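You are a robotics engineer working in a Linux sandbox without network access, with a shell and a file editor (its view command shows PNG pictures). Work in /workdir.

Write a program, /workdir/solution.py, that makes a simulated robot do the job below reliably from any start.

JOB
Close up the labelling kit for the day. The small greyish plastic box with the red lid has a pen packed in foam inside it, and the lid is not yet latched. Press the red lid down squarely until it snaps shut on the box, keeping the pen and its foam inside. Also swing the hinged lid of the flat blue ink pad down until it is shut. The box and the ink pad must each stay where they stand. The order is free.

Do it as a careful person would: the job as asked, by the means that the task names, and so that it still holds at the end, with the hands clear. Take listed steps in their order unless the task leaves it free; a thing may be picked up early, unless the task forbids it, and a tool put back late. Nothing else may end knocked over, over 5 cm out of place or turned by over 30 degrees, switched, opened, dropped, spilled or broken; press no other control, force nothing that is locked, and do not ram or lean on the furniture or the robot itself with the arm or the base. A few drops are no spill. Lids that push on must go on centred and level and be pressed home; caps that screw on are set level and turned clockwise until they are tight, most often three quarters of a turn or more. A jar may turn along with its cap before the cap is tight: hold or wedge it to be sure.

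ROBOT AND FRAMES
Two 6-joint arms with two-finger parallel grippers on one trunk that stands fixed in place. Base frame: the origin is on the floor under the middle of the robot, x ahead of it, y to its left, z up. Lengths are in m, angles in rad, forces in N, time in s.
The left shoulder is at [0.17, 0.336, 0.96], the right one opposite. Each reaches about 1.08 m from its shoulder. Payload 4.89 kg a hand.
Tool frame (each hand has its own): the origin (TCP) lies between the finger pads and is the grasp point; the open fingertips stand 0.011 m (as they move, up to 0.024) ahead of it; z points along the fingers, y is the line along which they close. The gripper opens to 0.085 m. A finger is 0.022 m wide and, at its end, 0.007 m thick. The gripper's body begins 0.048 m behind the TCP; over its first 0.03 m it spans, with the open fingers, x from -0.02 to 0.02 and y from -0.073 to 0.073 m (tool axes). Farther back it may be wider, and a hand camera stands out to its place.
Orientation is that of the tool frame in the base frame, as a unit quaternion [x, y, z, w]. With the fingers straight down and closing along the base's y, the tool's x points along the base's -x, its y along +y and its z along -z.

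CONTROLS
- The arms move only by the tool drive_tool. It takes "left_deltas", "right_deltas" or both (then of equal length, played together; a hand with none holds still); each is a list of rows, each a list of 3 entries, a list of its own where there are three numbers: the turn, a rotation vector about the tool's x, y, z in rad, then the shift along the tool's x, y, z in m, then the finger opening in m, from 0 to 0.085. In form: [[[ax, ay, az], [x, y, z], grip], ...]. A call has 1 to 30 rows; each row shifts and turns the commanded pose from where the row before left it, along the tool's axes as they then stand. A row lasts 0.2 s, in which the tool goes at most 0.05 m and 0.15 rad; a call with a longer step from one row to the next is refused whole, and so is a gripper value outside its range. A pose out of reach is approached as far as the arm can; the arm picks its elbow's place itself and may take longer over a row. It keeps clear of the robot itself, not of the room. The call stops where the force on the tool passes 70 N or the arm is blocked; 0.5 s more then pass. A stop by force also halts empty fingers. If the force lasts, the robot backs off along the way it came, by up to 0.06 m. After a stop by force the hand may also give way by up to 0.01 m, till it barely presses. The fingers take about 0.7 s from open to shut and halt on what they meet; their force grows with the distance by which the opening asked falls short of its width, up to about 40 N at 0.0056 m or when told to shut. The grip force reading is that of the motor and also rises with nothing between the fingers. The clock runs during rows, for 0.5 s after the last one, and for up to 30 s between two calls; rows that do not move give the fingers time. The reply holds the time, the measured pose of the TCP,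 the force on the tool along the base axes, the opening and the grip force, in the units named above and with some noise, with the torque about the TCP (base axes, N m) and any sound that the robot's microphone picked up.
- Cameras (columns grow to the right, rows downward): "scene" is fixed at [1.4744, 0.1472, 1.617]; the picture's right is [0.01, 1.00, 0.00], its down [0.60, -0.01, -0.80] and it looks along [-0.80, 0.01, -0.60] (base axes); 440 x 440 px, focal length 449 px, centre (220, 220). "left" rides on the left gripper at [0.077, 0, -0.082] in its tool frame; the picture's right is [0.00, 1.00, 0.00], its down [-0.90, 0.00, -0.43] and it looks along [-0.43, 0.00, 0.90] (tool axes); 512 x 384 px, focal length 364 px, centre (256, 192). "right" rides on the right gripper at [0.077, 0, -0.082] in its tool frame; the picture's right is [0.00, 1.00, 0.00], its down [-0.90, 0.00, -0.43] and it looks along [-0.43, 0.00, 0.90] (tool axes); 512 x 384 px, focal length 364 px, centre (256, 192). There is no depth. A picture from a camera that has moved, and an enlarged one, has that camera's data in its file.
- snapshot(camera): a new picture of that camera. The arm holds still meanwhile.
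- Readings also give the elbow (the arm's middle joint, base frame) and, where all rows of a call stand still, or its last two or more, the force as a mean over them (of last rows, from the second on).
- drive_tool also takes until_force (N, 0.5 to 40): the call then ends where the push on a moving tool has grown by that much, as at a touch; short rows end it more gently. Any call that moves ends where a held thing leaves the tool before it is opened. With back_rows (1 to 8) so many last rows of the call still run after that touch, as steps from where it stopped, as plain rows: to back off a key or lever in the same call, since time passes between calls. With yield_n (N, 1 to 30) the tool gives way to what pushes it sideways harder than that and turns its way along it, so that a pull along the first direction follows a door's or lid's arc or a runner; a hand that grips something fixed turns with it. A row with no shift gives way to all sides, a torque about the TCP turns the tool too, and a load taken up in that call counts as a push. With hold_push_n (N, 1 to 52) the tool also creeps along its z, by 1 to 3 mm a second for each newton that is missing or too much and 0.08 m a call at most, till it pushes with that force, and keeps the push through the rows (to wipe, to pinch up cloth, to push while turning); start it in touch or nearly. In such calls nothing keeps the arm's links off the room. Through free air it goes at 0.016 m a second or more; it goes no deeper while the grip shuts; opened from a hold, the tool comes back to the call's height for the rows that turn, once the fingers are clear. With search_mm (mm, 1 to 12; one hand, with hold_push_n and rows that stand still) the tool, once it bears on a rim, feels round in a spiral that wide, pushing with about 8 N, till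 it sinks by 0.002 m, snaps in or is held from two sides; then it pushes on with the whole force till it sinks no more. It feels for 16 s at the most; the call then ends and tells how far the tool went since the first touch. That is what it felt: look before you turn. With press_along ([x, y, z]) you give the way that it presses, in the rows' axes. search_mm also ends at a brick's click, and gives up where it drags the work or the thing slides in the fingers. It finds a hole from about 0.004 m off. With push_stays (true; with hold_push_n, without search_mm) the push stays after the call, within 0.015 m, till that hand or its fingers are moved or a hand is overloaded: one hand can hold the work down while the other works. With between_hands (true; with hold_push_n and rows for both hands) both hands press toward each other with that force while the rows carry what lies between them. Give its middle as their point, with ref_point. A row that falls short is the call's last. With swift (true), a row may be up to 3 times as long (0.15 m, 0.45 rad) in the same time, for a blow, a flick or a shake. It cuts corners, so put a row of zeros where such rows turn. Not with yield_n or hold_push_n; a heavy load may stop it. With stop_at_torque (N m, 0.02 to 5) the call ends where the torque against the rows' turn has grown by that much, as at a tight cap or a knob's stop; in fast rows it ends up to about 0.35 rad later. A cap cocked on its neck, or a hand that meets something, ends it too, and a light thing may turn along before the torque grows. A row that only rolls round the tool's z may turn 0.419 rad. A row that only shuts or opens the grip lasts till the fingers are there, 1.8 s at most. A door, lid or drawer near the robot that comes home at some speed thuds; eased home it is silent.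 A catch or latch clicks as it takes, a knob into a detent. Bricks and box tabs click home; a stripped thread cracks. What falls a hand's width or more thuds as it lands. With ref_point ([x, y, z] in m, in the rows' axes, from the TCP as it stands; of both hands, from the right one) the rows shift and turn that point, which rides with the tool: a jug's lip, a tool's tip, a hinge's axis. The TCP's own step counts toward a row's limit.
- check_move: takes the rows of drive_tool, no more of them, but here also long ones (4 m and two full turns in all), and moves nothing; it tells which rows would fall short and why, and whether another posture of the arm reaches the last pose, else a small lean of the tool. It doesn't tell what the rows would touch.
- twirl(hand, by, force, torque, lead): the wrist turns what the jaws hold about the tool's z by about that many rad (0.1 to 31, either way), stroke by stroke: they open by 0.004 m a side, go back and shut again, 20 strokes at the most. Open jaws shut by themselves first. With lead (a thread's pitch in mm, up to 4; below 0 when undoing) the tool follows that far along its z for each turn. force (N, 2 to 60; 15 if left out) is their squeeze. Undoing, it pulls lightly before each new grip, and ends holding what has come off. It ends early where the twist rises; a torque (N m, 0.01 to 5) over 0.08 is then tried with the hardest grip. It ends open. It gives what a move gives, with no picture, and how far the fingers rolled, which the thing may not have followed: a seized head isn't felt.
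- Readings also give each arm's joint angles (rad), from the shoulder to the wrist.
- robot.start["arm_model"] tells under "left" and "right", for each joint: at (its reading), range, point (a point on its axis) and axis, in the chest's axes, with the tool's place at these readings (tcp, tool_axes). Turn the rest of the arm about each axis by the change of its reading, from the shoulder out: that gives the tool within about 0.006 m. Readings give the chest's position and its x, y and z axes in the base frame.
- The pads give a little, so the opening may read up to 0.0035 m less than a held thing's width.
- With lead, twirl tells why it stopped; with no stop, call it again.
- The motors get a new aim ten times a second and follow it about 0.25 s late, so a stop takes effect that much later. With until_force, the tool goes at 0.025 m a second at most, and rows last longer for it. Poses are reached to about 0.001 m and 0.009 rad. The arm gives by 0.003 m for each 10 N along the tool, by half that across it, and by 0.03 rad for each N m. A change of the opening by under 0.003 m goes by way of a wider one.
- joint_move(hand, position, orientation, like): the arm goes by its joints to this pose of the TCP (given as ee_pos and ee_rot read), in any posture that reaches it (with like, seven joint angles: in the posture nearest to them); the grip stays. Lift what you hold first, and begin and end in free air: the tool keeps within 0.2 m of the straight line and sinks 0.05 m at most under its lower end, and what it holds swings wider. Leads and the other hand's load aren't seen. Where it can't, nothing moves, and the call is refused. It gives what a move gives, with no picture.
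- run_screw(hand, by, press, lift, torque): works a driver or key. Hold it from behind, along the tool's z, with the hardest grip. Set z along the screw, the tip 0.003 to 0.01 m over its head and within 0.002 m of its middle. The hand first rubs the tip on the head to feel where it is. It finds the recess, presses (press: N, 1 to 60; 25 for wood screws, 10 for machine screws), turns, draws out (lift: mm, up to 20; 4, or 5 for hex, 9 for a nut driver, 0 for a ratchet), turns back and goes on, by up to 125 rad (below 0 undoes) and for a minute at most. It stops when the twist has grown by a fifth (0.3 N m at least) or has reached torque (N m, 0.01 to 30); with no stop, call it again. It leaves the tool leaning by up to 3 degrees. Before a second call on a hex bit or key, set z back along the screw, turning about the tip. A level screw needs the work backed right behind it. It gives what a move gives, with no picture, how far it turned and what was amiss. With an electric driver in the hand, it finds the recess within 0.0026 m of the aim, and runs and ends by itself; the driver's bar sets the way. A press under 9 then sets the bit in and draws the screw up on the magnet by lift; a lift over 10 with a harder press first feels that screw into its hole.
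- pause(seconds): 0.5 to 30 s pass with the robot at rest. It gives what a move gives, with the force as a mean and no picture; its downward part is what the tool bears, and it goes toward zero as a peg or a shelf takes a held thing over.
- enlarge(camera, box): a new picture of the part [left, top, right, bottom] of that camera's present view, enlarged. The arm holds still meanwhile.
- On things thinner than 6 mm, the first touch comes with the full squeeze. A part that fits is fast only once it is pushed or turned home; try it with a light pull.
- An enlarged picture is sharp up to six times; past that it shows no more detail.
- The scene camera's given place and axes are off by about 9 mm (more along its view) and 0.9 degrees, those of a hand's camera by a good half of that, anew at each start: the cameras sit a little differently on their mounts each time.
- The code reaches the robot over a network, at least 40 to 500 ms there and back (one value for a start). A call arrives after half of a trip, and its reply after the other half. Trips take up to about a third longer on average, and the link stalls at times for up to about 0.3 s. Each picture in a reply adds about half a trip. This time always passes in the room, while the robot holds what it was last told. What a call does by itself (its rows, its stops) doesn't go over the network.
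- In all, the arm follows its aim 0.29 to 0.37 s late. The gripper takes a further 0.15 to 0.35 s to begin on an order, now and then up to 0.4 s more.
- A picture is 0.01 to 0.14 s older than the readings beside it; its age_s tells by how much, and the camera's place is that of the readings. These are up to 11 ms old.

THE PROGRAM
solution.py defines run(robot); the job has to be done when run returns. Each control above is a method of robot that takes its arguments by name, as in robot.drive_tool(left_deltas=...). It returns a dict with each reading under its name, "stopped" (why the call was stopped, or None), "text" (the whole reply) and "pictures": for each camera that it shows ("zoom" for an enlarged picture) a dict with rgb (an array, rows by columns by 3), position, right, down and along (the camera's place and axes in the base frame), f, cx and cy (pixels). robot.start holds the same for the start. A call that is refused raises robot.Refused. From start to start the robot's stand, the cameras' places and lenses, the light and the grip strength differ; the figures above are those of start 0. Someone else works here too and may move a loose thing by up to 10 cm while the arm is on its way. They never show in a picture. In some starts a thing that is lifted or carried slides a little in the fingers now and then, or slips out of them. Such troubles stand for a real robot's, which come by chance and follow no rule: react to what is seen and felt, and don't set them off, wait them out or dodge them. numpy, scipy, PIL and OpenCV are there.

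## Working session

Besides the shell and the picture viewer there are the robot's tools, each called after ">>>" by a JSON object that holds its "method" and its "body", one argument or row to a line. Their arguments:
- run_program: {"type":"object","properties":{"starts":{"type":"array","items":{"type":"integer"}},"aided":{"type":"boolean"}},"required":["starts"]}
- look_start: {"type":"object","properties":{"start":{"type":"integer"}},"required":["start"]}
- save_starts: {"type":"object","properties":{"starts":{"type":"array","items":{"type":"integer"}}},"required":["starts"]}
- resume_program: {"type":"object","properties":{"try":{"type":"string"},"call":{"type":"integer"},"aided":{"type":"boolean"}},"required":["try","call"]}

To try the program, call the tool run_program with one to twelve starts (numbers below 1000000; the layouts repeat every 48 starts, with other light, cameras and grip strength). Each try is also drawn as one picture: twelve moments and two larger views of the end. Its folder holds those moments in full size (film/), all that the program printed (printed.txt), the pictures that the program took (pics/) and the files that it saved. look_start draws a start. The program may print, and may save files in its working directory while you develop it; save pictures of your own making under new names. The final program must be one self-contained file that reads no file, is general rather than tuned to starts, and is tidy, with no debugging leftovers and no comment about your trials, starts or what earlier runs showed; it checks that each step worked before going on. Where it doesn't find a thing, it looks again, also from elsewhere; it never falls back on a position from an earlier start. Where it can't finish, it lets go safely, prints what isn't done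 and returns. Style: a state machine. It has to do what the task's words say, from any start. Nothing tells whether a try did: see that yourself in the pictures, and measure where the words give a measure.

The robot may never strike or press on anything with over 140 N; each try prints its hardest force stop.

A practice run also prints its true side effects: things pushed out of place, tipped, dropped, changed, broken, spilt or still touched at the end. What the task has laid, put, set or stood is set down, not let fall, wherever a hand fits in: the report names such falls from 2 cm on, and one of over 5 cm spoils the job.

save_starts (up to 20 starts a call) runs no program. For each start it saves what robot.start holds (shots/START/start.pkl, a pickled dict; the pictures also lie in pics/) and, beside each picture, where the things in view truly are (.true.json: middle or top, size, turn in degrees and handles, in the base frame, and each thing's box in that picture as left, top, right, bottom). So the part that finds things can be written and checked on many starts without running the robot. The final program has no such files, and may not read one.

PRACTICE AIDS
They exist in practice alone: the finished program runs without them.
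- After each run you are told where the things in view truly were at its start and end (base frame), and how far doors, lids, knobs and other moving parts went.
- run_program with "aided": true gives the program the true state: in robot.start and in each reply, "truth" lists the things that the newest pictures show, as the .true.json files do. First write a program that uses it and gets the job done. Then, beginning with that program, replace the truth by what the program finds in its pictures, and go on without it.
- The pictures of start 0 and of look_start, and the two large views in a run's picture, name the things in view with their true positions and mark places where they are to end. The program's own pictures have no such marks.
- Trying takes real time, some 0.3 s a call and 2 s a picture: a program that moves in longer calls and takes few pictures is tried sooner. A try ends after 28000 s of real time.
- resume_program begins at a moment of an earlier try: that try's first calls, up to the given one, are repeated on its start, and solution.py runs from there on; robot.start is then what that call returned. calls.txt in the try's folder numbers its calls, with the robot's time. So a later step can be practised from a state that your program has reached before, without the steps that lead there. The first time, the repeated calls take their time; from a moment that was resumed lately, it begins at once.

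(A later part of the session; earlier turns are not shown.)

```bash
cd /workdir && cat dev/main.py
```

```text
"""Close up the labelling kit: snap the red lid onto its box and swing the ink pad shut.

Each of the two chores runs through the same state machine:

    SEARCH -> INSPECT -> APPROACH -> ACT -> VERIFY -> DONE

A state whose check fails hands back to an earlier one; after too many visits the
chore ends as FAILED. Things are found by fitting a model's outline to a patch of
their colour. All work is done with shut fingertips, so nothing is ever held.
"""

from collections import Counter
from dataclasses import dataclass
from enum import Enum, auto

import cv2
import numpy as np
from scipy.optimize import least_squares
from scipy.spatial.transform import Rotation

UP = np.array([0.0, 0.0, 1.0])
SIDES = {"left": 1.0, "right": -1.0}

# The hand; vectors are in its tool frame.
FINGERS_DOWN = np.diag([-1.0, 1.0, -1.0])
FINGERTIP = np.array([0.011, 0.0, 0.024])     # edge of the shut tips, lowest when the hand leans
CAMERA_PLACE = np.array([0.077, 0.0, -0.082])
SIGHT_LINE = np.array([-0.27, 0.0, 0.963])    # middle of the part of the picture free of fingers
FINGER_FREE_SHARE = 0.56                      # of a hand picture's rows, from the top
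SHUT, OPEN = 0.0, 0.085

# How far a hand camera may sit from its stated place (m) and axes (rad).
MOUNT_SPREAD = np.array([0.005, 0.005, 0.008, 0.009, 0.009, 0.009])
USUAL_COUNTER_HEIGHT = 0.9                    # only a first guess: the pictures settle it

PARKING_PLACE = np.array([0.45, 0.40, 1.20])  # of the left fingertip; the right one mirrors it
VIEW_DISTANCE = 0.30
VIEWS = np.radians([(0, 22), (32, 30), (0, 48), (-32, 30)])   # swing about the thing, lean
SEARCH_SPOTS = [(0.85, 0.15), (0.85, -0.15), (0.8, 0.45), (0.8, -0.45)]
WORK_LEANS = np.radians([6, 12, 20, 28, 36])

MOVED = 0.005                                 # a shift this large calls for a new approach
MAX_VISITS = 6                                # to any one state, for each chore


# ---------------------------------------------------------------- geometry

def about_z(angle):
    return Rotation.from_rotvec([0.0, 0.0, angle]).as_matrix()


def about_y(angle):
    return Rotation.from_rotvec([0.0, angle, 0.0]).as_matrix()


def hand_axes(heading, lean):
    """Tool axes with the fingers leaning from straight down toward the heading."""
    return about_z(heading) @ about_y(-lean) @ FINGERS_DOWN


def block(xs, ys, zs):
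    return np.array([[x, y, z] for x in xs for y in ys for z in zs])


def rounded_rectangle(half_x, half_y, radius, z):
    t = np.linspace(0.0, np.pi / 2, 6)
    corner = np.column_stack([half_x - radius * (1 - np.cos(t)),
                              half_y - radius * (1 - np.sin(t)), np.full(len(t), z)])
    return np.vstack([corner * [sx, sy, 1] for sx in (1, -1) for sy in (1, -1)])


@dataclass
class Pose:
    """Where a thing stands on the counter, how it is turned and how far its hinge is open."""
    place: np.ndarray
    yaw: float
    angle: float = 0.0

    def to_base(self, points):
        return points @ about_z(self.yaw).T + self.place


class BoxModel:
    """The red lid on its box; the origin is under its middle, y runs along it."""
    name = "box"
    tint = np.array([1.0, -0.5, -0.5])
    middle = np.array([0.0, 0.0, 0.06])
    panel = np.array([0.0, 0.0, 0.064])       # the middle of the lid's sunken top
    yaws = np.radians(np.arange(-90, 90, 15))
    angles = [0.0]
    lid = [np.vstack([rounded_rectangle(0.049, 0.085, 0.03, 0.050),
                      rounded_rectangle(0.049, 0.085, 0.03, 0.0655),
                      rounded_rectangle(0.044, 0.080, 0.025, 0.068)]),
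           block((-0.025, 0.025), (0.0835, 0.0855), (0.040, 0.060)),
           block((-0.025, 0.025), (-0.0835, -0.0855), (0.040, 0.060))]

    @staticmethod
    def has_colour(hue, saturation):
        return ((hue < 14) | (hue > 335)) & (saturation > 0.42)

    def parts(self, pose):
        return [pose.to_base(part) for part in self.lid]


class PadModel:
    """The ink pad; the origin is under the hinge's middle, the pad lies toward -x."""
    name = "ink pad"
    tint = np.array([-0.5, -0.5, 1.0])
    middle = np.array([-0.018, 0.0, 0.025])
    hinge = np.array([0.0, 0.0, 0.008])
    lid_length, lid_depth = 0.074, 0.007
    yaws = np.radians(np.arange(-180, 180, 15))
    angles = np.radians([0, 35, 70, 105, 140])
    tray = block((-0.073, -0.003), (-0.0525, 0.0525), (0.0, 0.0112))
    lid = block((-lid_length, -0.002), (-0.0535, 0.0535), (0.0, lid_depth))

    @staticmethod
    def has_colour(hue, saturation):
        return (hue > 212) & (hue < 265) & (saturation > 0.33)

    def parts(self, pose):
        return [pose.to_base(self.tray),
                pose.to_base(self.lid @ about_y(pose.angle).T + self.hinge)]

    def lid_back(self, pose, radius, angle):
        """The point on the back of the lid at this radius, were it open by this angle."""
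        return pose.to_base(about_y(angle) @ [-radius, 0.0, self.lid_depth] + self.hinge)


# ---------------------------------------------------------------- seeing

class Patch:
    """A patch of a thing's colour in one picture."""

    def __init__(self, picture, area, coloured):
        self.picture = picture
        self.axes = np.column_stack([picture["right"], picture["down"], picture["along"]])
        self.centre = np.array([picture["cx"], picture["cy"]])
        contours, _ = cv2.findContours(area, cv2.RETR_EXTERNAL, cv2.CHAIN_APPROX_NONE)
        self.area = cv2.drawContours(np.zeros_like(area), contours, -1, 1, cv2.FILLED) > 0
        columns, rows = np.vstack(contours)[:, 0].T
        true_edge = ((np.minimum(columns, area.shape[1] - 1 - columns) > 2)
                     & (np.minimum(rows, area.shape[0] - 1 - rows) > 2) & coloured[rows, columns])
        edge = np.column_stack([columns, rows])[true_edge] + 0.5
        self.edge = edge[::1 + len(edge) // 150]

    def camera(self, mount):
        """The camera's place and axes, corrected by the error of its mount."""
        return (self.picture["position"] + self.axes @ mount[:3],
                self.axes @ Rotation.from_rotvec(mount[3:]).as_matrix())

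    def outlines(self, parts, mount):
        position, axes = self.camera(mount)
        for part in parts:
            local = (part - position) @ axes
            pixels = self.centre + self.picture["f"] * local[:, :2] / np.maximum(local[:, 2:], 0.01)
            yield pixels[cv2.convexHull(pixels.astype(np.float32), returnPoints=False)[:, 0]]

    def misfit(self, parts, mount):
        """Signed distances in pixels from the patch's edge to the model's outline."""
        distances = []
        for outline in self.outlines(parts, mount):
            sides = np.roll(outline, -1, axis=0) - outline
            normals = sides[:, ::-1] * [1, -1] / (np.linalg.norm(sides, axis=1)[:, None] + 1e-9)
            distances.append((self.edge @ normals.T - (normals * outline).sum(axis=1)).max(axis=1))
        return np.min(distances, axis=0) + 0.5

    def overlap(self, parts, mount):
        """Shared area of patch and model as a share of their joint area."""
        drawn = np.zeros(self.area.shape, np.uint8)
        for outline in self.outlines(parts, mount):
            corners = np.clip(outline - 0.5, -4000, 4000)
            cv2.fillConvexPoly(drawn, np.round(corners * 8).astype(np.int32), 1, shift=3)
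        return ((drawn > 0) & self.area).sum() / ((drawn > 0) | self.area).sum()

    def middle_at(self, height, mount):
        """Where the ray through the patch's middle meets this height, if it does."""
        position, axes = self.camera(mount)
        pixel = np.argwhere(self.area).mean(axis=0)[::-1] + 0.5
        ray = axes @ np.append((pixel - self.centre) / self.picture["f"], 1.0)
        reach = (height - position[2]) / ray[2]
        return position + reach * ray if 0.05 < reach < 2.5 else None


def find_patches(model, picture, camera):
    """The largest patches of the model's colour, after balancing the picture's white."""
    rgb = cv2.GaussianBlur(np.asarray(picture["rgb"], np.float32), (0, 0), 0.7)
    sample = rgb[::4, ::4].reshape(-1, 3)
    paleness = sample.min(axis=1)
    white = np.median(sample[paleness >= np.percentile(paleness, 75)], axis=0) + 1.0
    rgb *= white.mean() / white
    hue, saturation, value = cv2.split(cv2.cvtColor(rgb, cv2.COLOR_RGB2HSV))
    coloured = model.has_colour(hue, saturation) & (value > 20)
    # Blurred edge pixels count where they have half the tint of their coloured neighbours.
    tint = rgb @ model.tint
    beside = cv2.dilate((tint * coloured).astype(np.float32), np.ones((5, 5)))
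    coloured |= (beside > 0) & (tint > beside / 2)
    if camera != "scene":
        coloured = coloured[:int(FINGER_FREE_SHARE * len(coloured))]
    gap = 5 if camera == "scene" else 13
    joined = cv2.morphologyEx(coloured.astype(np.uint8), cv2.MORPH_CLOSE, np.ones((gap, gap)))
    _, labels, stats, _ = cv2.connectedComponentsWithStats(joined)
    sizes = stats[1:, cv2.CC_STAT_AREA]
    patches = [Patch(picture, (labels == k + 1).astype(np.uint8), coloured)
               for k in np.argsort(-sizes)[:3] if sizes[k] > 250]
    return [patch for patch in patches if len(patch.edge) > 30]


@dataclass
class Match:
    """A model fitted to patches; the overlap is that of the worst of them."""
    pose: Pose
    mount: np.ndarray
    patches: list
    overlap: float
    error: float

    @property
    def cost(self):
        return self.error + 10 * (1 - self.overlap)


def fit(model, patches, guess, mount, height_spread, calibrate=False):
    """Refine a pose, and with calibrate the camera's mount, until the outlines agree."""
    def unpack(values):
        return Pose(values[:3], values[3], values[4]), values[5:] if calibrate else mount

    def residuals(values):
        pose, trial_mount = unpack(values)
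        parts = model.parts(pose)
        edges = [np.arcsinh(patch.misfit(parts, trial_mount)) for patch in patches]
        beliefs = [(pose.place[2] - guess.place[2]) / height_spread, pose.angle - guess.angle]
        return np.concatenate(edges + [beliefs, trial_mount / MOUNT_SPREAD * calibrate])

    first = np.concatenate([guess.place, [guess.yaw, guess.angle], mount if calibrate else []])
    scale = np.concatenate([[0.001] * 3, [0.02] * 2, MOUNT_SPREAD / 5])[:len(first)]
    result = least_squares(residuals, first, x_scale=scale, max_nfev=40, ftol=1e-4)
    pose, mount = unpack(result.x)
    parts = model.parts(pose)
    return Match(pose, mount, patches,
                 overlap=min(patch.overlap(parts, mount) for patch in patches),
                 error=max(np.median(np.abs(patch.misfit(parts, mount))) for patch in patches))


def locate(model, picture, camera, mount, height, height_spread, guess=None):
    """The best match of the model in one picture, or None if nothing there looks like it."""
    matches = []
    for patch in find_patches(model, picture, camera):
        middle = patch.middle_at(height + model.middle[2], mount)
        if middle is None:
            continue
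        seeds = [guess] if guess else []
        for angle in model.angles:
            turned = [Pose(np.zeros(3), yaw, angle) for yaw in model.yaws]
            for seed in turned:
                offset = middle - np.vstack(model.parts(seed)).mean(axis=0)
                seed.place = np.append(offset[:2], height)
            seeds += sorted(turned, key=lambda seed: -patch.overlap(model.parts(seed), mount))[:4]
        matches += [fit(model, [patch], seed, mount, height_spread) for seed in seeds]
    matches = [match for match in matches
               if match.overlap > 0.75 and abs(match.pose.place[2] - height) < 0.15]
    return min(matches, key=lambda match: match.cost, default=None)


# ---------------------------------------------------------------- moving

class Rig:
    """The robot, its newest readings and the sounds it has heard."""

    def __init__(self, robot):
        self.robot = robot
        self.readings = robot.start
        self.sounds = []

    def drive(self, **arguments):
        self.readings = self.robot.drive_tool(**arguments)
        self.sounds.append(str(self.readings.get("heard", "")))
        return self.readings["stopped"] is None

    def snapshot(self, camera):
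        reply = self.robot.snapshot(camera=camera)
        self.sounds.append(str(reply.get("heard", "")))
        return reply["pictures"][camera]

    def has_heard(self, sound):
        return any(sound in heard for heard in self.sounds)


class Arm:
    """One arm, steered by the edge of its shut fingertips."""

    def __init__(self, rig, hand):
        self.rig, self.hand = rig, hand
        self.mount = np.zeros(6)
        start = rig.robot.start
        self.shoulder = (np.array(start["chest position"])
                         + np.array(start["arm_model"][hand]["point"][0]) @ start["chest axes"])

    @property
    def axes(self):
        return Rotation.from_quat(self.rig.readings[self.hand + "_ee_rot"]).as_matrix()

    @property
    def tip(self):
        return self.rig.readings[self.hand + "_ee_pos"] + self.axes @ FINGERTIP

    def heading_to(self, point):
        return np.arctan2(point[1] - self.shoulder[1], point[0] - self.shoulder[0])

    def rows(self, tips, axes, step, turn, grip=SHUT):
        """Rows that lead the fingertip through these points in straight lines."""
        now = self.axes
        position = np.array(self.rig.readings[self.hand + "_ee_pos"])
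        rows = []
        for tip in tips:
            shift = tip - axes @ FINGERTIP - position
            twist = Rotation.from_matrix(now.T @ axes).as_rotvec()
            count = int(max(np.linalg.norm(shift) / step, np.linalg.norm(twist) / turn)) + 1
            for _ in range(count):
                rows.append([(twist / count).tolist(), (now.T @ shift / count).tolist(), grip])
                now = now @ Rotation.from_rotvec(twist / count).as_matrix()
            position = position + shift
        return rows

    def can_reach(self, tips, axes):
        rows = self.rows(tips, axes, step=np.inf, turn=np.inf)
        reply = self.rig.robot.check_move(**{self.hand + "_deltas": rows})
        return "fall short" not in reply["text"]

    def run_rows(self, rows, **options):
        """True if all rows ran without a stop."""
        return all(self.rig.drive(**{self.hand + "_deltas": rows[k:k + 30]}, **options)
                   for k in range(0, len(rows), 30))

    def travel(self, tip, axes=None, grip=SHUT):
        """Move through free air and settle; True if the fingertip arrived."""
        axes = self.axes if axes is None else axes
        rest = [[[0, 0, 0], [0, 0, 0], grip]] * 2
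        ran = self.run_rows(self.rows([tip], axes, step=0.04, turn=0.12, grip=grip) + rest)
        return ran and np.linalg.norm(self.tip - tip) < 0.006

    def feel(self, tips, step, force):
        """Move slowly through these points; True if something stopped the hand on the way."""
        rows = self.rows(tips, self.axes, step, turn=0.12)
        return not self.run_rows(rows, until_force=force)

    def press_down(self, force):
        """Bear straight down with this force for a moment."""
        self.run_rows([[[0, 0, 0], [0, 0, 0], SHUT]] * 8,
                      hold_push_n=force, press_along=(self.axes.T @ -UP).tolist())

    def rise_to(self, height):
        if self.tip[2] < height - 0.005:
            self.travel(np.append(self.tip[:2], height))

    def look_at(self, point, heading, lean, distance=VIEW_DISTANCE):
        """A picture of the point from the hand camera, leaning further where reach is short."""
        for extra in np.radians([0, 8, 16, 24]):
            axes = hand_axes(heading, min(lean + extra, np.radians(52)))
            tip = point + axes @ (FINGERTIP - CAMERA_PLACE - distance * SIGHT_LINE)
            if self.can_reach([tip], axes):
                self.travel(tip, axes)
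                return self.rig.snapshot(self.hand)
        return None

    def park(self, grip=SHUT):
        place = PARKING_PLACE * [1, SIDES[self.hand], 1]
        if grip == OPEN or np.linalg.norm(self.tip - place) > 0.02:
            self.travel(place, FINGERS_DOWN, grip)


# ---------------------------------------------------------------- the state machine

class State(Enum):
    SEARCH = auto()
    INSPECT = auto()
    APPROACH = auto()
    ACT = auto()
    VERIFY = auto()
    DONE = auto()
    FAILED = auto()


class Chore:
    """The states that both chores share; a subclass says how to do and to check the work."""
    model = None
    goal = ""
    safe_height = 0.11                        # over the counter, clear of both things

    def __init__(self, rig, arms):
        self.rig, self.arms = rig, arms
        self.arm = None
        self.pose = None
        self.trouble = ""

    def work_heading(self):
        raise NotImplementedError

    def approach_points(self, lean):
        """Where the fingertip stops to look before it touches, in order."""
        raise NotImplementedError

    def is_finished(self):
        raise NotImplementedError

    def act(self):
        raise NotImplementedError

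    def run(self):
        handlers = {State.SEARCH: self.search, State.INSPECT: self.inspect,
                    State.APPROACH: self.approach, State.ACT: self.act, State.VERIFY: self.verify}
        state, visits = State.SEARCH, Counter()
        while state in handlers:
            visits[state] += 1
            if visits[state] > MAX_VISITS:
                state = State.FAILED
                break
            try:
                state = handlers[state]()
            except self.rig.robot.Refused as refusal:
                state = self.retry(State.SEARCH, f"a call was refused ({refusal})")
        self.back_off()
        return state is State.DONE

    def retry(self, state, trouble):
        self.trouble = trouble
        print(f"{self.model.name}: {trouble}")
        return state

    def back_off(self):
        if self.arm:
            self.arm.rise_to(self.pose.place[2] + self.safe_height)

    def middle(self):
        return self.pose.to_base(self.model.middle)

    def nearest_arm(self, point):
        return min(self.arms, key=lambda arm: np.linalg.norm(arm.shoulder - point))

    def see(self, picture, height_spread):
        """Match the thing in a picture from the working hand."""
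        return picture and locate(self.model, picture, self.arm.hand, self.arm.mount,
                                  self.pose.place[2], height_spread, self.pose)

    def search_pictures(self):
        """Pictures to search, first from the scene camera and then from the hands."""
        yield "scene", np.zeros(6), self.rig.snapshot("scene")
        for spot in SEARCH_SPOTS:
            point = np.append(spot, USUAL_COUNTER_HEIGHT)
            arm = self.nearest_arm(point)
            picture = arm.look_at(point, arm.heading_to(point), np.radians(25), distance=0.5)
            arm.park()
            if picture:
                yield arm.hand, arm.mount, picture

    def search(self):
        """Find the thing roughly and give the work to the nearer arm."""
        self.back_off()
        for arm in self.arms:
            arm.park()
        for camera, mount, picture in self.search_pictures():
            match = locate(self.model, picture, camera, mount, USUAL_COUNTER_HEIGHT, 0.01)
            if match:
                self.pose = match.pose
                self.arm = self.nearest_arm(self.middle())
                return State.INSPECT
        return self.retry(State.SEARCH, "it is not in sight")

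    def inspect(self):
        """Measure the thing from several sides, and with it the hand camera's mount."""
        self.back_off()
        matches = []
        for swing, lean in VIEWS:
            heading = self.arm.heading_to(self.middle()) + swing
            match = self.see(self.arm.look_at(self.middle(), heading, lean), height_spread=0.01)
            if match:
                self.pose = match.pose
                matches.append(match)
        if len(matches) < 3:
            return self.retry(State.SEARCH, "it is not where it was seen")
        patches = [match.patches[0] for match in matches]
        guess = min(matches, key=lambda match: match.cost).pose
        match = fit(self.model, patches, guess, self.arm.mount, height_spread=0.05, calibrate=True)
        if match.overlap < 0.8 or match.error > 1.0 or np.any(abs(match.mount) > 4 * MOUNT_SPREAD):
            return self.retry(State.INSPECT, "the views of it disagree")
        self.pose, self.arm.mount = match.pose, match.mount
        return State.VERIFY if self.is_finished() else State.APPROACH

    def approach(self):
        """Bring the fingertip to the work, looking at each stop that the thing is still there."""
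        self.back_off()
        for lean in WORK_LEANS:
            axes = hand_axes(self.work_heading(), lean)
            points = self.approach_points(lean)
            spare_reach = about_z(self.arm.heading_to(points[0])) @ [0.015, 0.0, 0.0]
            if self.arm.can_reach([point + spare_reach for point in points], axes):
                break
        else:
            return self.retry(State.SEARCH, "it is out of reach")
        for stop, point in enumerate(points):
            arrived = (self.arm.travel(point, axes) if stop == 0
                       else not self.arm.feel([point], step=0.005, force=4))
            if not arrived:
                return self.retry(State.INSPECT, "the hand did not get to it")
            match = self.see(self.rig.snapshot(self.arm.hand), height_spread=0.0002)
            if not match:
                return self.retry(State.INSPECT, "it is not under the hand")
            shift = np.linalg.norm(match.pose.place - self.pose.place)
            turn = abs(np.sin(match.pose.yaw - self.pose.yaw))
            if shift > MOVED or turn > 0.1:
                self.pose = match.pose
                return self.retry(State.INSPECT, "it has moved")
        return State.ACT

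    def verify(self):
        """Look at the result from the side, with the hand off the thing."""
        self.back_off()
        heading = self.arm.heading_to(self.middle()) - SIDES[self.arm.hand] * np.radians(30)
        picture = self.arm.look_at(self.middle(), heading, np.radians(40))
        match = self.see(picture, height_spread=0.0002)
        if not match or match.error > 1.5:
            return self.retry(State.INSPECT, "it does not look as it should")
        self.pose = match.pose
        if not self.is_finished():
            return self.retry(State.APPROACH, "it is not shut yet")
        return State.DONE


class LatchBox(Chore):
    model = BoxModel()
    goal = "the red lid is latched on the box"
    forces = (12, 25, 45)

    def work_heading(self):
        return self.arm.heading_to(self.pose.place)

    def approach_points(self, lean):
        return [self.pose.to_base(self.model.panel) + 0.035 * UP]

    def is_finished(self):
        return self.rig.has_heard("snap")

    def act(self):
        """Touch the middle of the lid and press straight down until it snaps."""
        panel = self.pose.to_base(self.model.panel)
        touched = self.arm.feel([panel - 0.012 * UP], step=0.003, force=3)
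        if not touched or abs(self.arm.tip[2] - panel[2]) > 0.008:
            return self.retry(State.INSPECT, "the finger did not meet the lid")
        for force in self.forces:
            self.arm.press_down(force)
            if self.is_finished():
                break
        return State.VERIFY


class ShutPad(Chore):
    model = PadModel()
    goal = "the ink pad is shut"
    radius = 0.057                            # from the hinge to where the finger pushes
    nearly_shut = np.radians(8)

    def work_heading(self):
        return self.pose.yaw

    def approach_points(self, lean):
        """Over, and then down to, a point behind the lid where the leaning finger clears it."""
        rim = self.model.lid_back(self.pose, self.model.lid_length, self.pose.angle)
        push = self.model.lid_back(self.pose, self.radius, self.pose.angle)
        back = about_z(self.pose.yaw)[:, 0]
        overhang = (rim - push) @ back + (rim[2] - push[2]) * np.tan(lean)
        start = push + back * (max(overhang, 0.0) + 0.014 * np.sin(self.pose.angle))
        start[2] += 0.014 * max(np.cos(self.pose.angle), 0.0)
        return [np.append(start[:2], max(rim[2], start[2]) + 0.03), start]

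    def is_finished(self):
        return abs(self.pose.angle) < np.radians(3)

    def act(self):
        """Push the lid along its arc, then ease it home until it bears on the pad."""
        count = int(abs(self.pose.angle - self.nearly_shut) / np.radians(4)) + 2
        arc = [self.model.lid_back(self.pose, self.radius, angle)
               for angle in np.linspace(self.pose.angle, self.nearly_shut, count)]
        if self.arm.feel(arc, step=0.005, force=5):
            return self.retry(State.INSPECT, "the lid was stopped on its way down")
        home = self.model.lid_back(self.pose, self.radius, 0.0)
        touched = self.arm.feel([home - 0.008 * UP], step=0.0006, force=4)
        if not touched or abs(self.arm.tip[2] - home[2]) > 0.005:
            return self.retry(State.INSPECT, "the lid did not come home under the finger")
        return State.VERIFY


def run(robot):
    rig = Rig(robot)
    arms = [Arm(rig, hand) for hand in SIDES]
    for chore in (LatchBox(rig, arms), ShutPad(rig, arms)):
        if chore.run():
            print(f"Done: {chore.goal}.")
        else:
            print(f"NOT done: could not make sure that {chore.goal}; {chore.trouble}.")
    for arm in arms:
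        arm.park(OPEN)
```

```bash
cd /workdir && cat dev/log.py; ls runs; ls runs/012_start0; cat runs/012_start0/printed.txt
```

```text
# ---- practice logging
np.set_printoptions(suppress=True, precision=1, linewidth=200)
_T={}
def _note(o):
    for t in o.get('truth',[]) or []: _T[t['name']]=t
def _err(model,pose):
    if model.name=='box' and 'food box' in _T:
        t=_T['food box']; tru=np.array(t['centre'][:2]+[0.9]); y=t['yaw']+90; a=0
    elif model.name!='box' and 'ink pad lid' in _T:
        t=_T['ink pad lid']; tru=np.array(t['pivot'][:2]+[0.9]); y=np.degrees(np.arctan2(-t['axis'][0],t['axis'][1])); a=t['now']
    else: return f"at {pose.place*1000} yaw {np.degrees(pose.yaw):.1f} ang {np.degrees(pose.angle):.1f}"
    return f"tru {tru*1000} err {(pose.place-tru)*1000} yaw {np.degrees(pose.yaw):.1f}/{y:.0f} ang {np.degrees(pose.angle):.1f}/{a}"
_locate=locate
def locate(model,picture,camera,*a,**k):
    m=_locate(model,picture,camera,*a,**k)
    print('   see',camera,None if m is None else f"{_err(model,m.pose)} ov {m.overlap:.2f} e {m.error:.2f}")
    return m
_fit=fit
def fit(model,*a,**k):
    m=_fit(model,*a,**k)
    if k.get('calibrate'): print('   JOINT',model.name,_err(model,m.pose),f"ov {m.overlap:.2f} e {m.error:.2f} mount {m.mount*1000}")
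    return m
_drive=Rig.drive
def _d(self,**k):
    ok=_drive(self,**k); o=self.readings; _note(o); h='left' if 'left_deltas' in k else 'right'
    if len(k)>1 or not ok or o.get('heard') or 'out of reach' in o['text']:
        tip=np.array(o[h+'_ee_pos'])+Rotation.from_quat(o[h+'_ee_rot']).as_matrix()@FINGERTIP
        print('   drive',o['time_s'],h,tip*1000,o[h+'_wrist_force'],[x for x in k if 'deltas' not in x],(o['stopped'] or '')[:70],o.get('heard',''),'OUT OF REACH' if 'out of reach' in o['text'] else '')
    return ok
Rig.drive=_d
def _s(self,camera):
    reply=self.robot.snapshot(camera=camera); _note(reply); self.sounds.append(str(reply.get("heard",""))); return reply["pictures"][camera]
Rig.snapshot=_s
def _wrap(cls,name):
    f=getattr(cls,name)
    def g(self):
        print(self.rig.readings['time_s'],self.model.name,name); return f(self)
    setattr(cls,name,g)
for _n in('search','inspect','approach','verify'): _wrap(Chore,_n)
_wrap(LatchBox,'act'); _wrap(ShutPad,'act')
003_start0
004_start2
005_start2
006_start2
007_start2
008_start2
009_start13
011_start2
012_start0
calls.txt
film
film.png
pics
printed.txt
solution.py
0.0 box search
   see scene tru [920. 200. 900.] err [-14.2 -13.  -15.6] yaw 0.7/0 ang 0.0/0 ov 0.97 e 0.22
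5.0 box inspect
   see left tru [920. 200. 900.] err [ 3.4  5.  -4.9] yaw -0.9/0 ang 0.0/0 ov 0.99 e 0.34
   see left tru [920. 200. 900.] err [ 0.2  5.1 -4.8] yaw -0.9/0 ang 0.0/0 ov 0.98 e 0.30
   see left tru [920. 200. 900.] err [ 5.7  4.5 -4.6] yaw -1.0/0 ang 0.0/0 ov 0.98 e 0.48
   see left tru [920. 200. 900.] err [ 6.3  3.2 -5. ] yaw -0.6/0 ang 0.0/0 ov 0.96 e 0.45
   JOINT box tru [920. 200. 900.] err [ 1.5 -1.1  0.7] yaw 0.1/0 ang 0.0/0 ov 0.96 e 0.30 mount [ -3.7   5.5  -4.    4.2  -5.5 -14.7]
19.9 box approach
   see left tru [920. 200. 900.] err [ 1.9 -1.2  1.5] yaw -0.0/0 ang 0.0/0 ov 0.99 e 0.57
23.9 box act
   drive 28.5 left [923.7 199.5 963.6] [0.3, -0.1, 1.1] ['until_force'] stopped in row 15 (left hand): the force on the tool changed by as muc snap 
   drive 31.1 left [923.9 199.  963.1] [1.1, 0.9, 11.9] ['hold_push_n', 'press_along']   
31.1 box verify
   see left tru [920. 199. 900.] err [ 1.6 -0.7  0.7] yaw 0.2/0 ang 0.0/0 ov 0.96 e 0.31
Done: the red lid is latched on the box.
35.8 ink pad search
   see scene tru [ 860. -120.  900.] err [ -3.1 -13.5  -5.6] yaw 1.3/-0 ang 104.7/105.1 ov 0.92 e 0.54
39.7 ink pad inspect
   see right tru [ 860. -120.  900.] err [-0.8 -5.1 11. ] yaw 0.5/-0 ang 104.5/105.1 ov 0.98 e 0.27
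   see right tru [ 860. -120.  900.] err [ 1.8 -5.8  9.5] yaw -0.3/-0 ang 104.3/105.1 ov 0.97 e 0.24
   see right tru [ 860. -120.  900.] err [-4.8 -6.4  8.8] yaw 0.3/-0 ang 104.7/105.1 ov 0.98 e 0.19
   see right tru [ 860. -120.  900.] err [-4.  -2.2 10.3] yaw -0.1/-0 ang 103.2/105.1 ov 0.97 e 0.27
   JOINT ink pad tru [ 860. -120.  900.] err [ 1.9 -0.   2.3] yaw 0.1/-0 ang 103.6/105.1 ov 0.97 e 0.41 mount [ 2.9 -2.3  9.1  4.4  2.3  0.1]
55.8 ink pad approach
   see right tru [ 860. -120.  900.] err [ 1.1 -0.5  1.9] yaw -0.1/-0 ang 104.9/105.1 ov 0.95 e 0.25
   drive 63.8 right [ 903.7 -121.1  963.2] [-0.8, 0.5, 0.4] ['until_force']   
   see right tru [ 860. -120.  900.] err [ 1.2 -0.4  1.5] yaw -0.2/-0 ang 105.0/105.1 ov 0.96 e 0.34
63.8 ink pad act
   drive 71.7 right [ 805.7 -120.7  925.3] [0.5, 0.3, -0.2] ['until_force']   
   drive 76.6 right [ 804.3 -120.3  915.3] [-0.4, 0.0, 1.1] ['until_force'] stopped in row 21 (right hand): the force on the tool changed by as mu thud 
76.6 ink pad verify
   see right tru [ 859. -120.  900.] err [-74.3  -0.    2.3] yaw -179.8/-0 ang -0.7/-0.0 ov 0.97 e 0.27
Done: the ink pad is shut.
```

View /workdir/runs/012_start0/film.png

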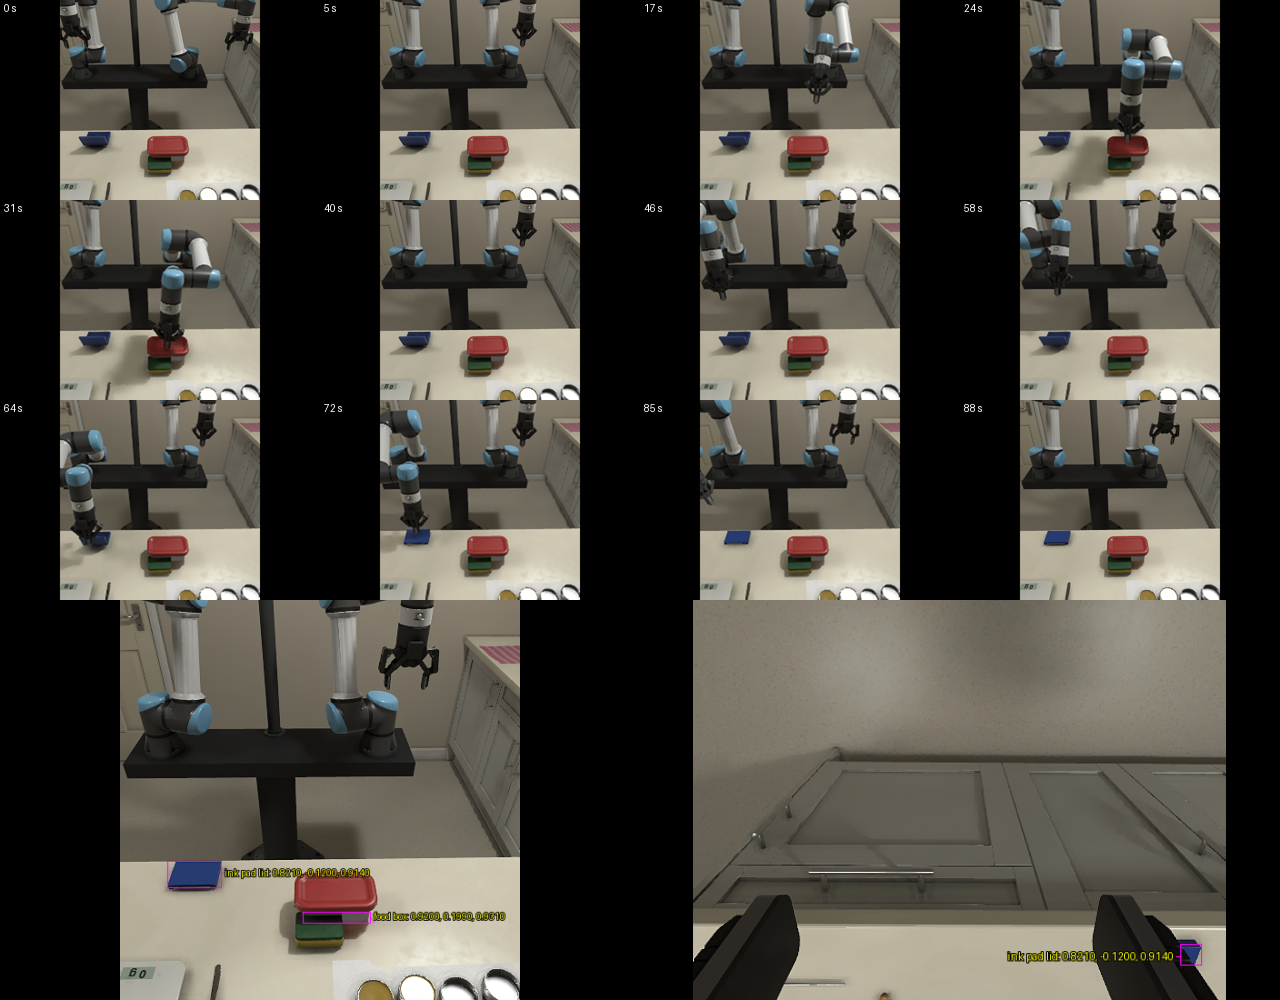

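>>> {"method": "run_program", "body": {
  "starts": [1,3,4,5,7,9,14,21,26,33,40,47],
  "aided": true
}}

```text
start 1: the program ran to its end; ended at 89 s after 51 calls; force stops 0; side effects: none; picture: runs/013_start1/film.png
truly, at the start (base frame, m): food box middle [0.82, 0.1, 0.931], turned -90.0 degrees; ink pad lid middle [0.776, -0.22, 0.943], turned to 105.1 degrees (shut 0.0, open 180.0); ink pad middle [0.724, -0.22, 0.907], turned -90.0 degrees; lid middle [0.819, 0.1, 0.959], turned -90.0 degrees
truly, at the end (base frame, m): food box middle [0.82, 0.1, 0.931], turned -90.0 degrees; ink pad lid middle [0.722, -0.22, 0.914], turned to -0.0 degrees (shut 0.0, open 180.0); ink pad middle [0.724, -0.22, 0.907], turned -90.0 degrees
truly, parts that move: ink pad lid turns from 0 (shut) to 180 (open) degrees: 105.1 at the start, -0 to 105.1 on the way, -0 at the end; kitchen scale tare button slides from 0 (shut) to 2 (open) mm: -0 at the start, -0 to -0 on the way, -0 at the end; right stock cupboard door turns from 0 (shut) to 108 (open) degrees: 0 at the start, 0 to 0 on the way, 0 at the end
0.0 box search
   see scene tru [820. 100. 900.] err [ 4.1 15.8 -8.9] yaw 0.3/0 ang 0.0/0 ov 0.97 e 0.42
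4.9 box inspect
   see left tru [820. 100. 900.] err [ 4.6 -3.2  1.7] yaw -0.0/0 ang 0.0/0 ov 0.99 e 0.30
   see left tru [820. 100. 900.] err [4.1 0.2 2.9] yaw -0.2/0 ang 0.0/0 ov 0.98 e 0.28
   see left tru [820. 100. 900.] err [ 2.8 -2.2  4.7] yaw 0.1/0 ang 0.0/0 ov 0.97 e 0.45
   see left tru [820. 100. 900.] err [ 2.4 -5.2  2.6] yaw 0.1/0 ang 0.0/0 ov 0.95 e 0.32
   JOINT box tru [820. 100. 900.] err [-1.  -0.9  1.1] yaw -0.2/0 ang 0.0/0 ov 0.95 e 0.39 mount [ 0.5 -2.7 -3.5  5.9 -2.5 -0.7]
20.5 box approach
   see left tru [820. 100. 900.] err [-0.4 -1.5  1.3] yaw -0.3/0 ang 0.0/0 ov 0.99 e 0.47
24.3 box act
   drive 28.9 left [819.9 100.6 964.2] [-0.4, -0.3, 0.9] ['until_force'] stopped in row 15 (left hand): the force on the tool changed by as muc snap 
   drive 31.5 left [819.5 100.9 963.8] [1.1, 0.1, 10.3] ['hold_push_n', 'press_along']   
31.5 box verify
   see left tru [820. 100. 900.] err [ 0.1 -3.   1.2] yaw 0.3/0 ang 0.0/0 ov 0.95 e 0.34
Done: the red lid is latched on the box.
36.7 ink pad search
   see scene tru [ 760. -220.  900.] err [ 5.4 21.5 -2.9] yaw 1.2/-0 ang 105.8/105.1 ov 0.94 e 0.22
40.8 ink pad inspect
   see right tru [ 760. -220.  900.] err [ 1.3 -1.5 -3. ] yaw 0.3/-0 ang 103.4/105.1 ov 0.97 e 0.28
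   see right tru [ 760. -220.  900.] err [ 2.5  0.1 -4. ] yaw -0.0/-0 ang 104.5/105.1 ov 0.97 e 0.23
   see right tru [ 760. -220.  900.] err [ 3.3 -1.3 -2.3] yaw 0.3/-0 ang 100.7/105.1 ov 0.97 e 0.34
   see right tru [ 760. -220.  900.] err [ 0.8 -0.4 -2. ] yaw 0.1/-0 ang 101.8/105.1 ov 0.97 e 0.23
   JOINT ink pad tru [ 760. -220.  900.] err [ 1.8 -0.3  2.5] yaw -0.3/-0 ang 102.6/105.1 ov 0.97 e 0.41 mount [ 1.8  1.9 -2.6 -8.2 -4.1  4.3]
56.8 ink pad approach
   see right tru [ 760. -220.  900.] err [1.2 0.3 1.9] yaw -0.2/-0 ang 104.9/105.1 ov 0.95 e 0.28
   drive 64.6 right [ 797.8 -218.9  966.6] [0.3, -0.1, -0.7] ['until_force']   
   see right tru [ 760. -220.  900.] err [1.1 0.2 1.4] yaw 0.0/-0 ang 105.0/105.1 ov 0.97 e 0.36
64.6 ink pad act
   drive 72.3 right [ 705.6 -219.7  924.8] [0.4, 0.2, 0.2] ['until_force']   
   drive 77.5 right [ 706.  -219.5  915.3] [-0.8, 1.1, 1.1] ['until_force'] stopped in row 22 (right hand): the force on the tool changed by as mu thud 
77.5 ink pad verify
   see right tru [ 760. -220.  900.] err [-74.5   0.8   2.5] yaw -180.4/-0 ang -0.9/-0.0 ov 0.98 e 0.29
Done: the ink pad is shut.

start 3: the program ran to its end; ended at 72 s after 51 calls; force stops 0; side effects: none; picture: runs/013_start3/film.png
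truly, at the start (base frame, m): food box middle [0.87, 0.15, 0.931], turned -90.0 degrees; ink pad lid middle [0.826, -0.17, 0.943], turned to 105.1 degrees (shut 0.0, open 180.0); ink pad middle [0.774, -0.17, 0.907], turned -90.0 degrees
truly, at the end (base frame, m): food box middle [0.87, 0.15, 0.931], turned -90.0 degrees; ink pad lid middle [0.772, -0.17, 0.914], turned to -0.0 degrees (shut 0.0, open 180.0)
truly, parts that move: ink pad lid turns from 0 (shut) to 180 (open) degrees: 105.1 at the start, -0 to 105.1 on the way, -0 at the end; kitchen scale tare button slides from 0 (shut) to 2 (open) mm: -0 at the start, -0 to -0 on the way, -0 at the end; right stock cupboard door turns from 0 (shut) to 108 (open) degrees: 0 at the start, 0 to 0 on the way, 0 at the end
0.0 box search
   see scene tru [870. 150. 900.] err [ 5.7 -1.2 -7.4] yaw -0.1/0 ang 0.0/0 ov 0.97 e 0.36
4.6 box inspect
   see left tru [870. 150. 900.] err [ 3.6  0.5 -4.4] yaw 0.1/0 ang 0.0/0 ov 0.98 e 0.28
   see left tru [870. 150. 900.] err [ 3.9  3.3 -2.1] yaw -0.2/0 ang 0.0/0 ov 0.98 e 0.36
   see left tru [870. 150. 900.] err [ 4.7 -0.3 -0.8] yaw 0.3/0 ang 0.0/0 ov 0.98 e 0.47
   see left tru [870. 150. 900.] err [ 2.4 -2.  -3. ] yaw 0.3/0 ang 0.0/0 ov 0.96 e 0.27
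   JOINT box tru [870. 150. 900.] err [-0.6  2.6  3. ] yaw 0.1/0 ang -0.0/0 ov 0.96 e 0.34 mount [ 1.2  5.9 -7.9 12.4 -1.4 -2.9]
15.9 box approach
   see left tru [870. 150. 900.] err [1.6 2.8 3.4] yaw -0.0/0 ang 0.0/0 ov 0.99 e 0.39
18.6 box act
   drive 22.6 left [868.8 153.4 964.3] [0.4, 0.8, 2.3] ['until_force'] stopped in row 15 (left hand): the force on the tool changed by as muc snap 
   drive 24.9 left [868.4 153.6 963.7] [-2.1, 1.3, 15.2] ['hold_push_n', 'press_along']   
24.9 box verify
   see left tru [870. 150. 900.] err [-0.2  2.   3.1] yaw 0.2/0 ang -0.0/0 ov 0.96 e 0.27
Done: the red lid is latched on the box.
29.0 ink pad search
   see scene tru [ 810. -170.  900.] err [5.9 5.6 5.6] yaw 0.3/-0 ang 105.2/105.1 ov 0.94 e 0.27
32.4 ink pad inspect
   see right tru [ 810. -170.  900.] err [-2.3 -5.  -1. ] yaw -0.0/-0 ang 103.2/105.1 ov 0.98 e 0.25
   see right tru [ 810. -170.  900.] err [ 0.7 -4.9 -2. ] yaw -0.6/-0 ang 104.2/105.1 ov 0.97 e 0.28
   see right tru [ 810. -170.  900.] err [-0.5 -4.8 -2.8] yaw -0.2/-0 ang 101.1/105.1 ov 0.98 e 0.31
   see right tru [ 810. -170.  900.] err [-4.3 -1.9 -1. ] yaw -0.5/-0 ang 101.5/105.1 ov 0.97 e 0.26
   JOINT ink pad tru [ 810. -170.  900.] err [ 0.9 -0.2  1.7] yaw -0.8/-0 ang 102.8/105.1 ov 0.97 e 0.42 mount [ 4.9  3.9  1.9 -3.5 -5.7  2.9]
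44.3 ink pad approach
   see right tru [ 810. -170.  900.] err [-0.2  0.9  0.9] yaw -0.6/-0 ang 104.4/105.1 ov 0.95 e 0.30
   drive 50.3 right [ 849.  -173.4  963.2] [0.0, 0.4, 1.1] ['until_force']   
   see right tru [ 810. -170.  900.] err [-0.8  1.2  0.6] yaw -0.8/-0 ang 104.9/105.1 ov 0.96 e 0.36
50.3 ink pad act
   drive 57.3 right [ 754.6 -169.2  926.6] [-0.5, -0.5, -0.4] ['until_force']   
   drive 62.4 right [ 754.6 -168.8  915.2] [0.2, 0.0, 1.0] ['until_force'] stopped in row 22 (right hand): the force on the tool changed by as mu thud 
62.4 ink pad verify
   see right tru [ 810. -170.  900.] err [-75.4   1.1   1.7] yaw -180.6/-0 ang -0.7/-0.0 ov 0.98 e 0.28
Done: the ink pad is shut.

start 4: the program ran to its end; ended at 88 s after 51 calls; force stops 0; side effects: none; picture: runs/013_start4/film.png
truly, at the start (base frame, m): food box middle [0.82, 0.15, 0.931], turned -90.0 degrees; ink pad lid middle [0.776, -0.17, 0.943], turned to 105.1 degrees (shut 0.0, open 180.0); ink pad middle [0.724, -0.17, 0.907], turned -90.0 degrees; lid middle [0.819, 0.15, 0.959], turned -90.0 degrees
truly, at the end (base frame, m): food box middle [0.82, 0.149, 0.931], turned -90.0 degrees; ink pad lid middle [0.721, -0.17, 0.914], turned to -0.0 degrees (shut 0.0, open 180.0)
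truly, parts that move: ink pad lid turns from 0 (shut) to 180 (open) degrees: 105.1 at the start, -0 to 105.1 on the way, -0 at the end; kitchen scale tare button slides from 0 (shut) to 2 (open) mm: -0 at the start, -0 to -0 on the way, -0 at the end; right stock cupboard door turns from 0 (shut) to 108 (open) degrees: 0 at the start, 0 to 0 on the way, 0 at the end
0.0 box search
   see scene tru [820. 150. 900.] err [-6.5  9.1 -0.7] yaw -0.7/0 ang 0.0/0 ov 0.96 e 0.27
4.9 box inspect
   see left tru [820. 150. 900.] err [4.6 6.1 3.1] yaw 0.1/0 ang 0.0/0 ov 0.99 e 0.28
   see left tru [820. 150. 900.] err [1.3 7.6 3.6] yaw -0.3/0 ang 0.0/0 ov 0.98 e 0.38
   see left tru [820. 150. 900.] err [2.4 6.5 4.3] yaw 0.3/0 ang 0.0/0 ov 0.98 e 0.41
   see left tru [820. 150. 900.] err [5.6 2.7 3.4] yaw 0.1/0 ang 0.0/0 ov 0.97 e 0.28
   JOINT box tru [820. 150. 900.] err [0.3 2.4 0.5] yaw -0.0/0 ang -0.0/0 ov 0.96 e 0.31 mount [-6.4  0.5 -0.4 13.7  5.2 -0.6]
19.9 box approach
   see left tru [820. 150. 900.] err [0.8 2.6 1. ] yaw -0.3/0 ang 0.0/0 ov 0.99 e 0.50
23.6 box act
   drive 28.2 left [821.4 151.1 964. ] [-0.6, 0.5, 2.1] ['until_force'] stopped in row 15 (left hand): the force on the tool changed by as muc snap 
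   drive 30.8 left [821.1 151.6 963.6] [-0.7, -0.3, 13.6] ['hold_push_n', 'press_along']   
30.8 box verify
   see left tru [820. 149. 900.] err [1.6 2.6 0.7] yaw -0.3/0 ang 0.0/0 ov 0.95 e 0.32
Done: the red lid is latched on the box.
35.9 ink pad search
   see scene tru [ 760. -170.  900.] err [-10.6   6.2  -5.1] yaw -0.1/-0 ang 105.3/105.1 ov 0.95 e 0.29
39.9 ink pad inspect
   see right tru [ 760. -170.  900.] err [  5.5   0.2 -13.7] yaw 0.7/-0 ang 103.0/105.1 ov 0.97 e 0.29
   see right tru [ 760. -170.  900.] err [  5.6   5.4 -13.7] yaw 0.3/-0 ang 104.7/105.1 ov 0.97 e 0.24
   see right tru [ 760. -170.  900.] err [ 11.4   2.7 -10. ] yaw 0.7/-0 ang 102.7/105.1 ov 0.97 e 0.29
   see right tru [ 760. -170.  900.] err [  7.3  -1.5 -13. ] yaw 0.3/-0 ang 103.0/105.1 ov 0.98 e 0.26
   JOINT ink pad tru [ 760. -170.  900.] err [1.3 0.1 1.9] yaw 1.4/-0 ang 103.1/105.1 ov 0.97 e 0.45 mount [ -4.5   6.9 -13.5  -5.5  17.7  -8. ]
55.6 ink pad approach
   see right tru [ 760. -170.  900.] err [ 0.8 -3.3  1.6] yaw 0.9/-0 ang 104.3/105.1 ov 0.95 e 0.32
   drive 63.3 right [ 797.7 -169.4  963.4] [0.8, 0.4, 0.3] ['until_force']   
   see right tru [ 760. -170.  900.] err [ 0.  -4.4  1.5] yaw 0.8/-0 ang 105.1/105.1 ov 0.96 e 0.50
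63.3 ink pad act
   drive 71.0 right [ 707.2 -172.4  924.9] [0.5, 0.0, 0.4] ['until_force']   
   drive 75.9 right [ 704.4 -171.9  915.4] [0.7, 0.0, 1.6] ['until_force'] stopped in row 20 (right hand): the force on the tool changed by as mu  
75.9 ink pad verify
   see right tru [ 759. -170.  900.] err [-74.8  -1.3   1.9] yaw -178.3/-0 ang -1.0/-0.0 ov 0.98 e 0.24
Done: the ink pad is shut.

start 5: the program ran to its end; ended at 80 s after 53 calls; force stops 0; side effects: none; picture: runs/013_start5/film.png
truly, at the start (base frame, m): food box middle [0.92, 0.15, 0.931], turned -90.0 degrees; ink pad lid middle [0.876, -0.17, 0.943], turned to 105.1 degrees (shut 0.0, open 180.0); ink pad middle [0.824, -0.17, 0.907], turned -90.0 degrees
truly, at the end (base frame, m): food box middle [0.921, 0.149, 0.931], turned -90.0 degrees; ink pad lid middle [0.822, -0.17, 0.914], turned to -0.0 degrees (shut 0.0, open 180.0)
truly, parts that move: ink pad lid turns from 0 (shut) to 180 (open) degrees: 105.1 at the start, -0 to 105.1 on the way, -0 at the end; kitchen scale tare button slides from 0 (shut) to 2 (open) mm: -0 at the start, -0 to -0 on the way, -0 at the end; right stock cupboard door turns from 0 (shut) to 108 (open) degrees: 0 at the start, 0 to 0 on the way, 0 at the end
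search
   see scene tru [920. 150. 900.] err [-5.8 -4.4  3.9] yaw -0.5/0 ang 0.0/0 ov 0.97 e 0.30
5.0 box inspect
   see left tru [920. 150. 900.] err [-6.9  6.1 -1.5] yaw -0.1/0 ang 0.0/0 ov 0.99 e 0.29
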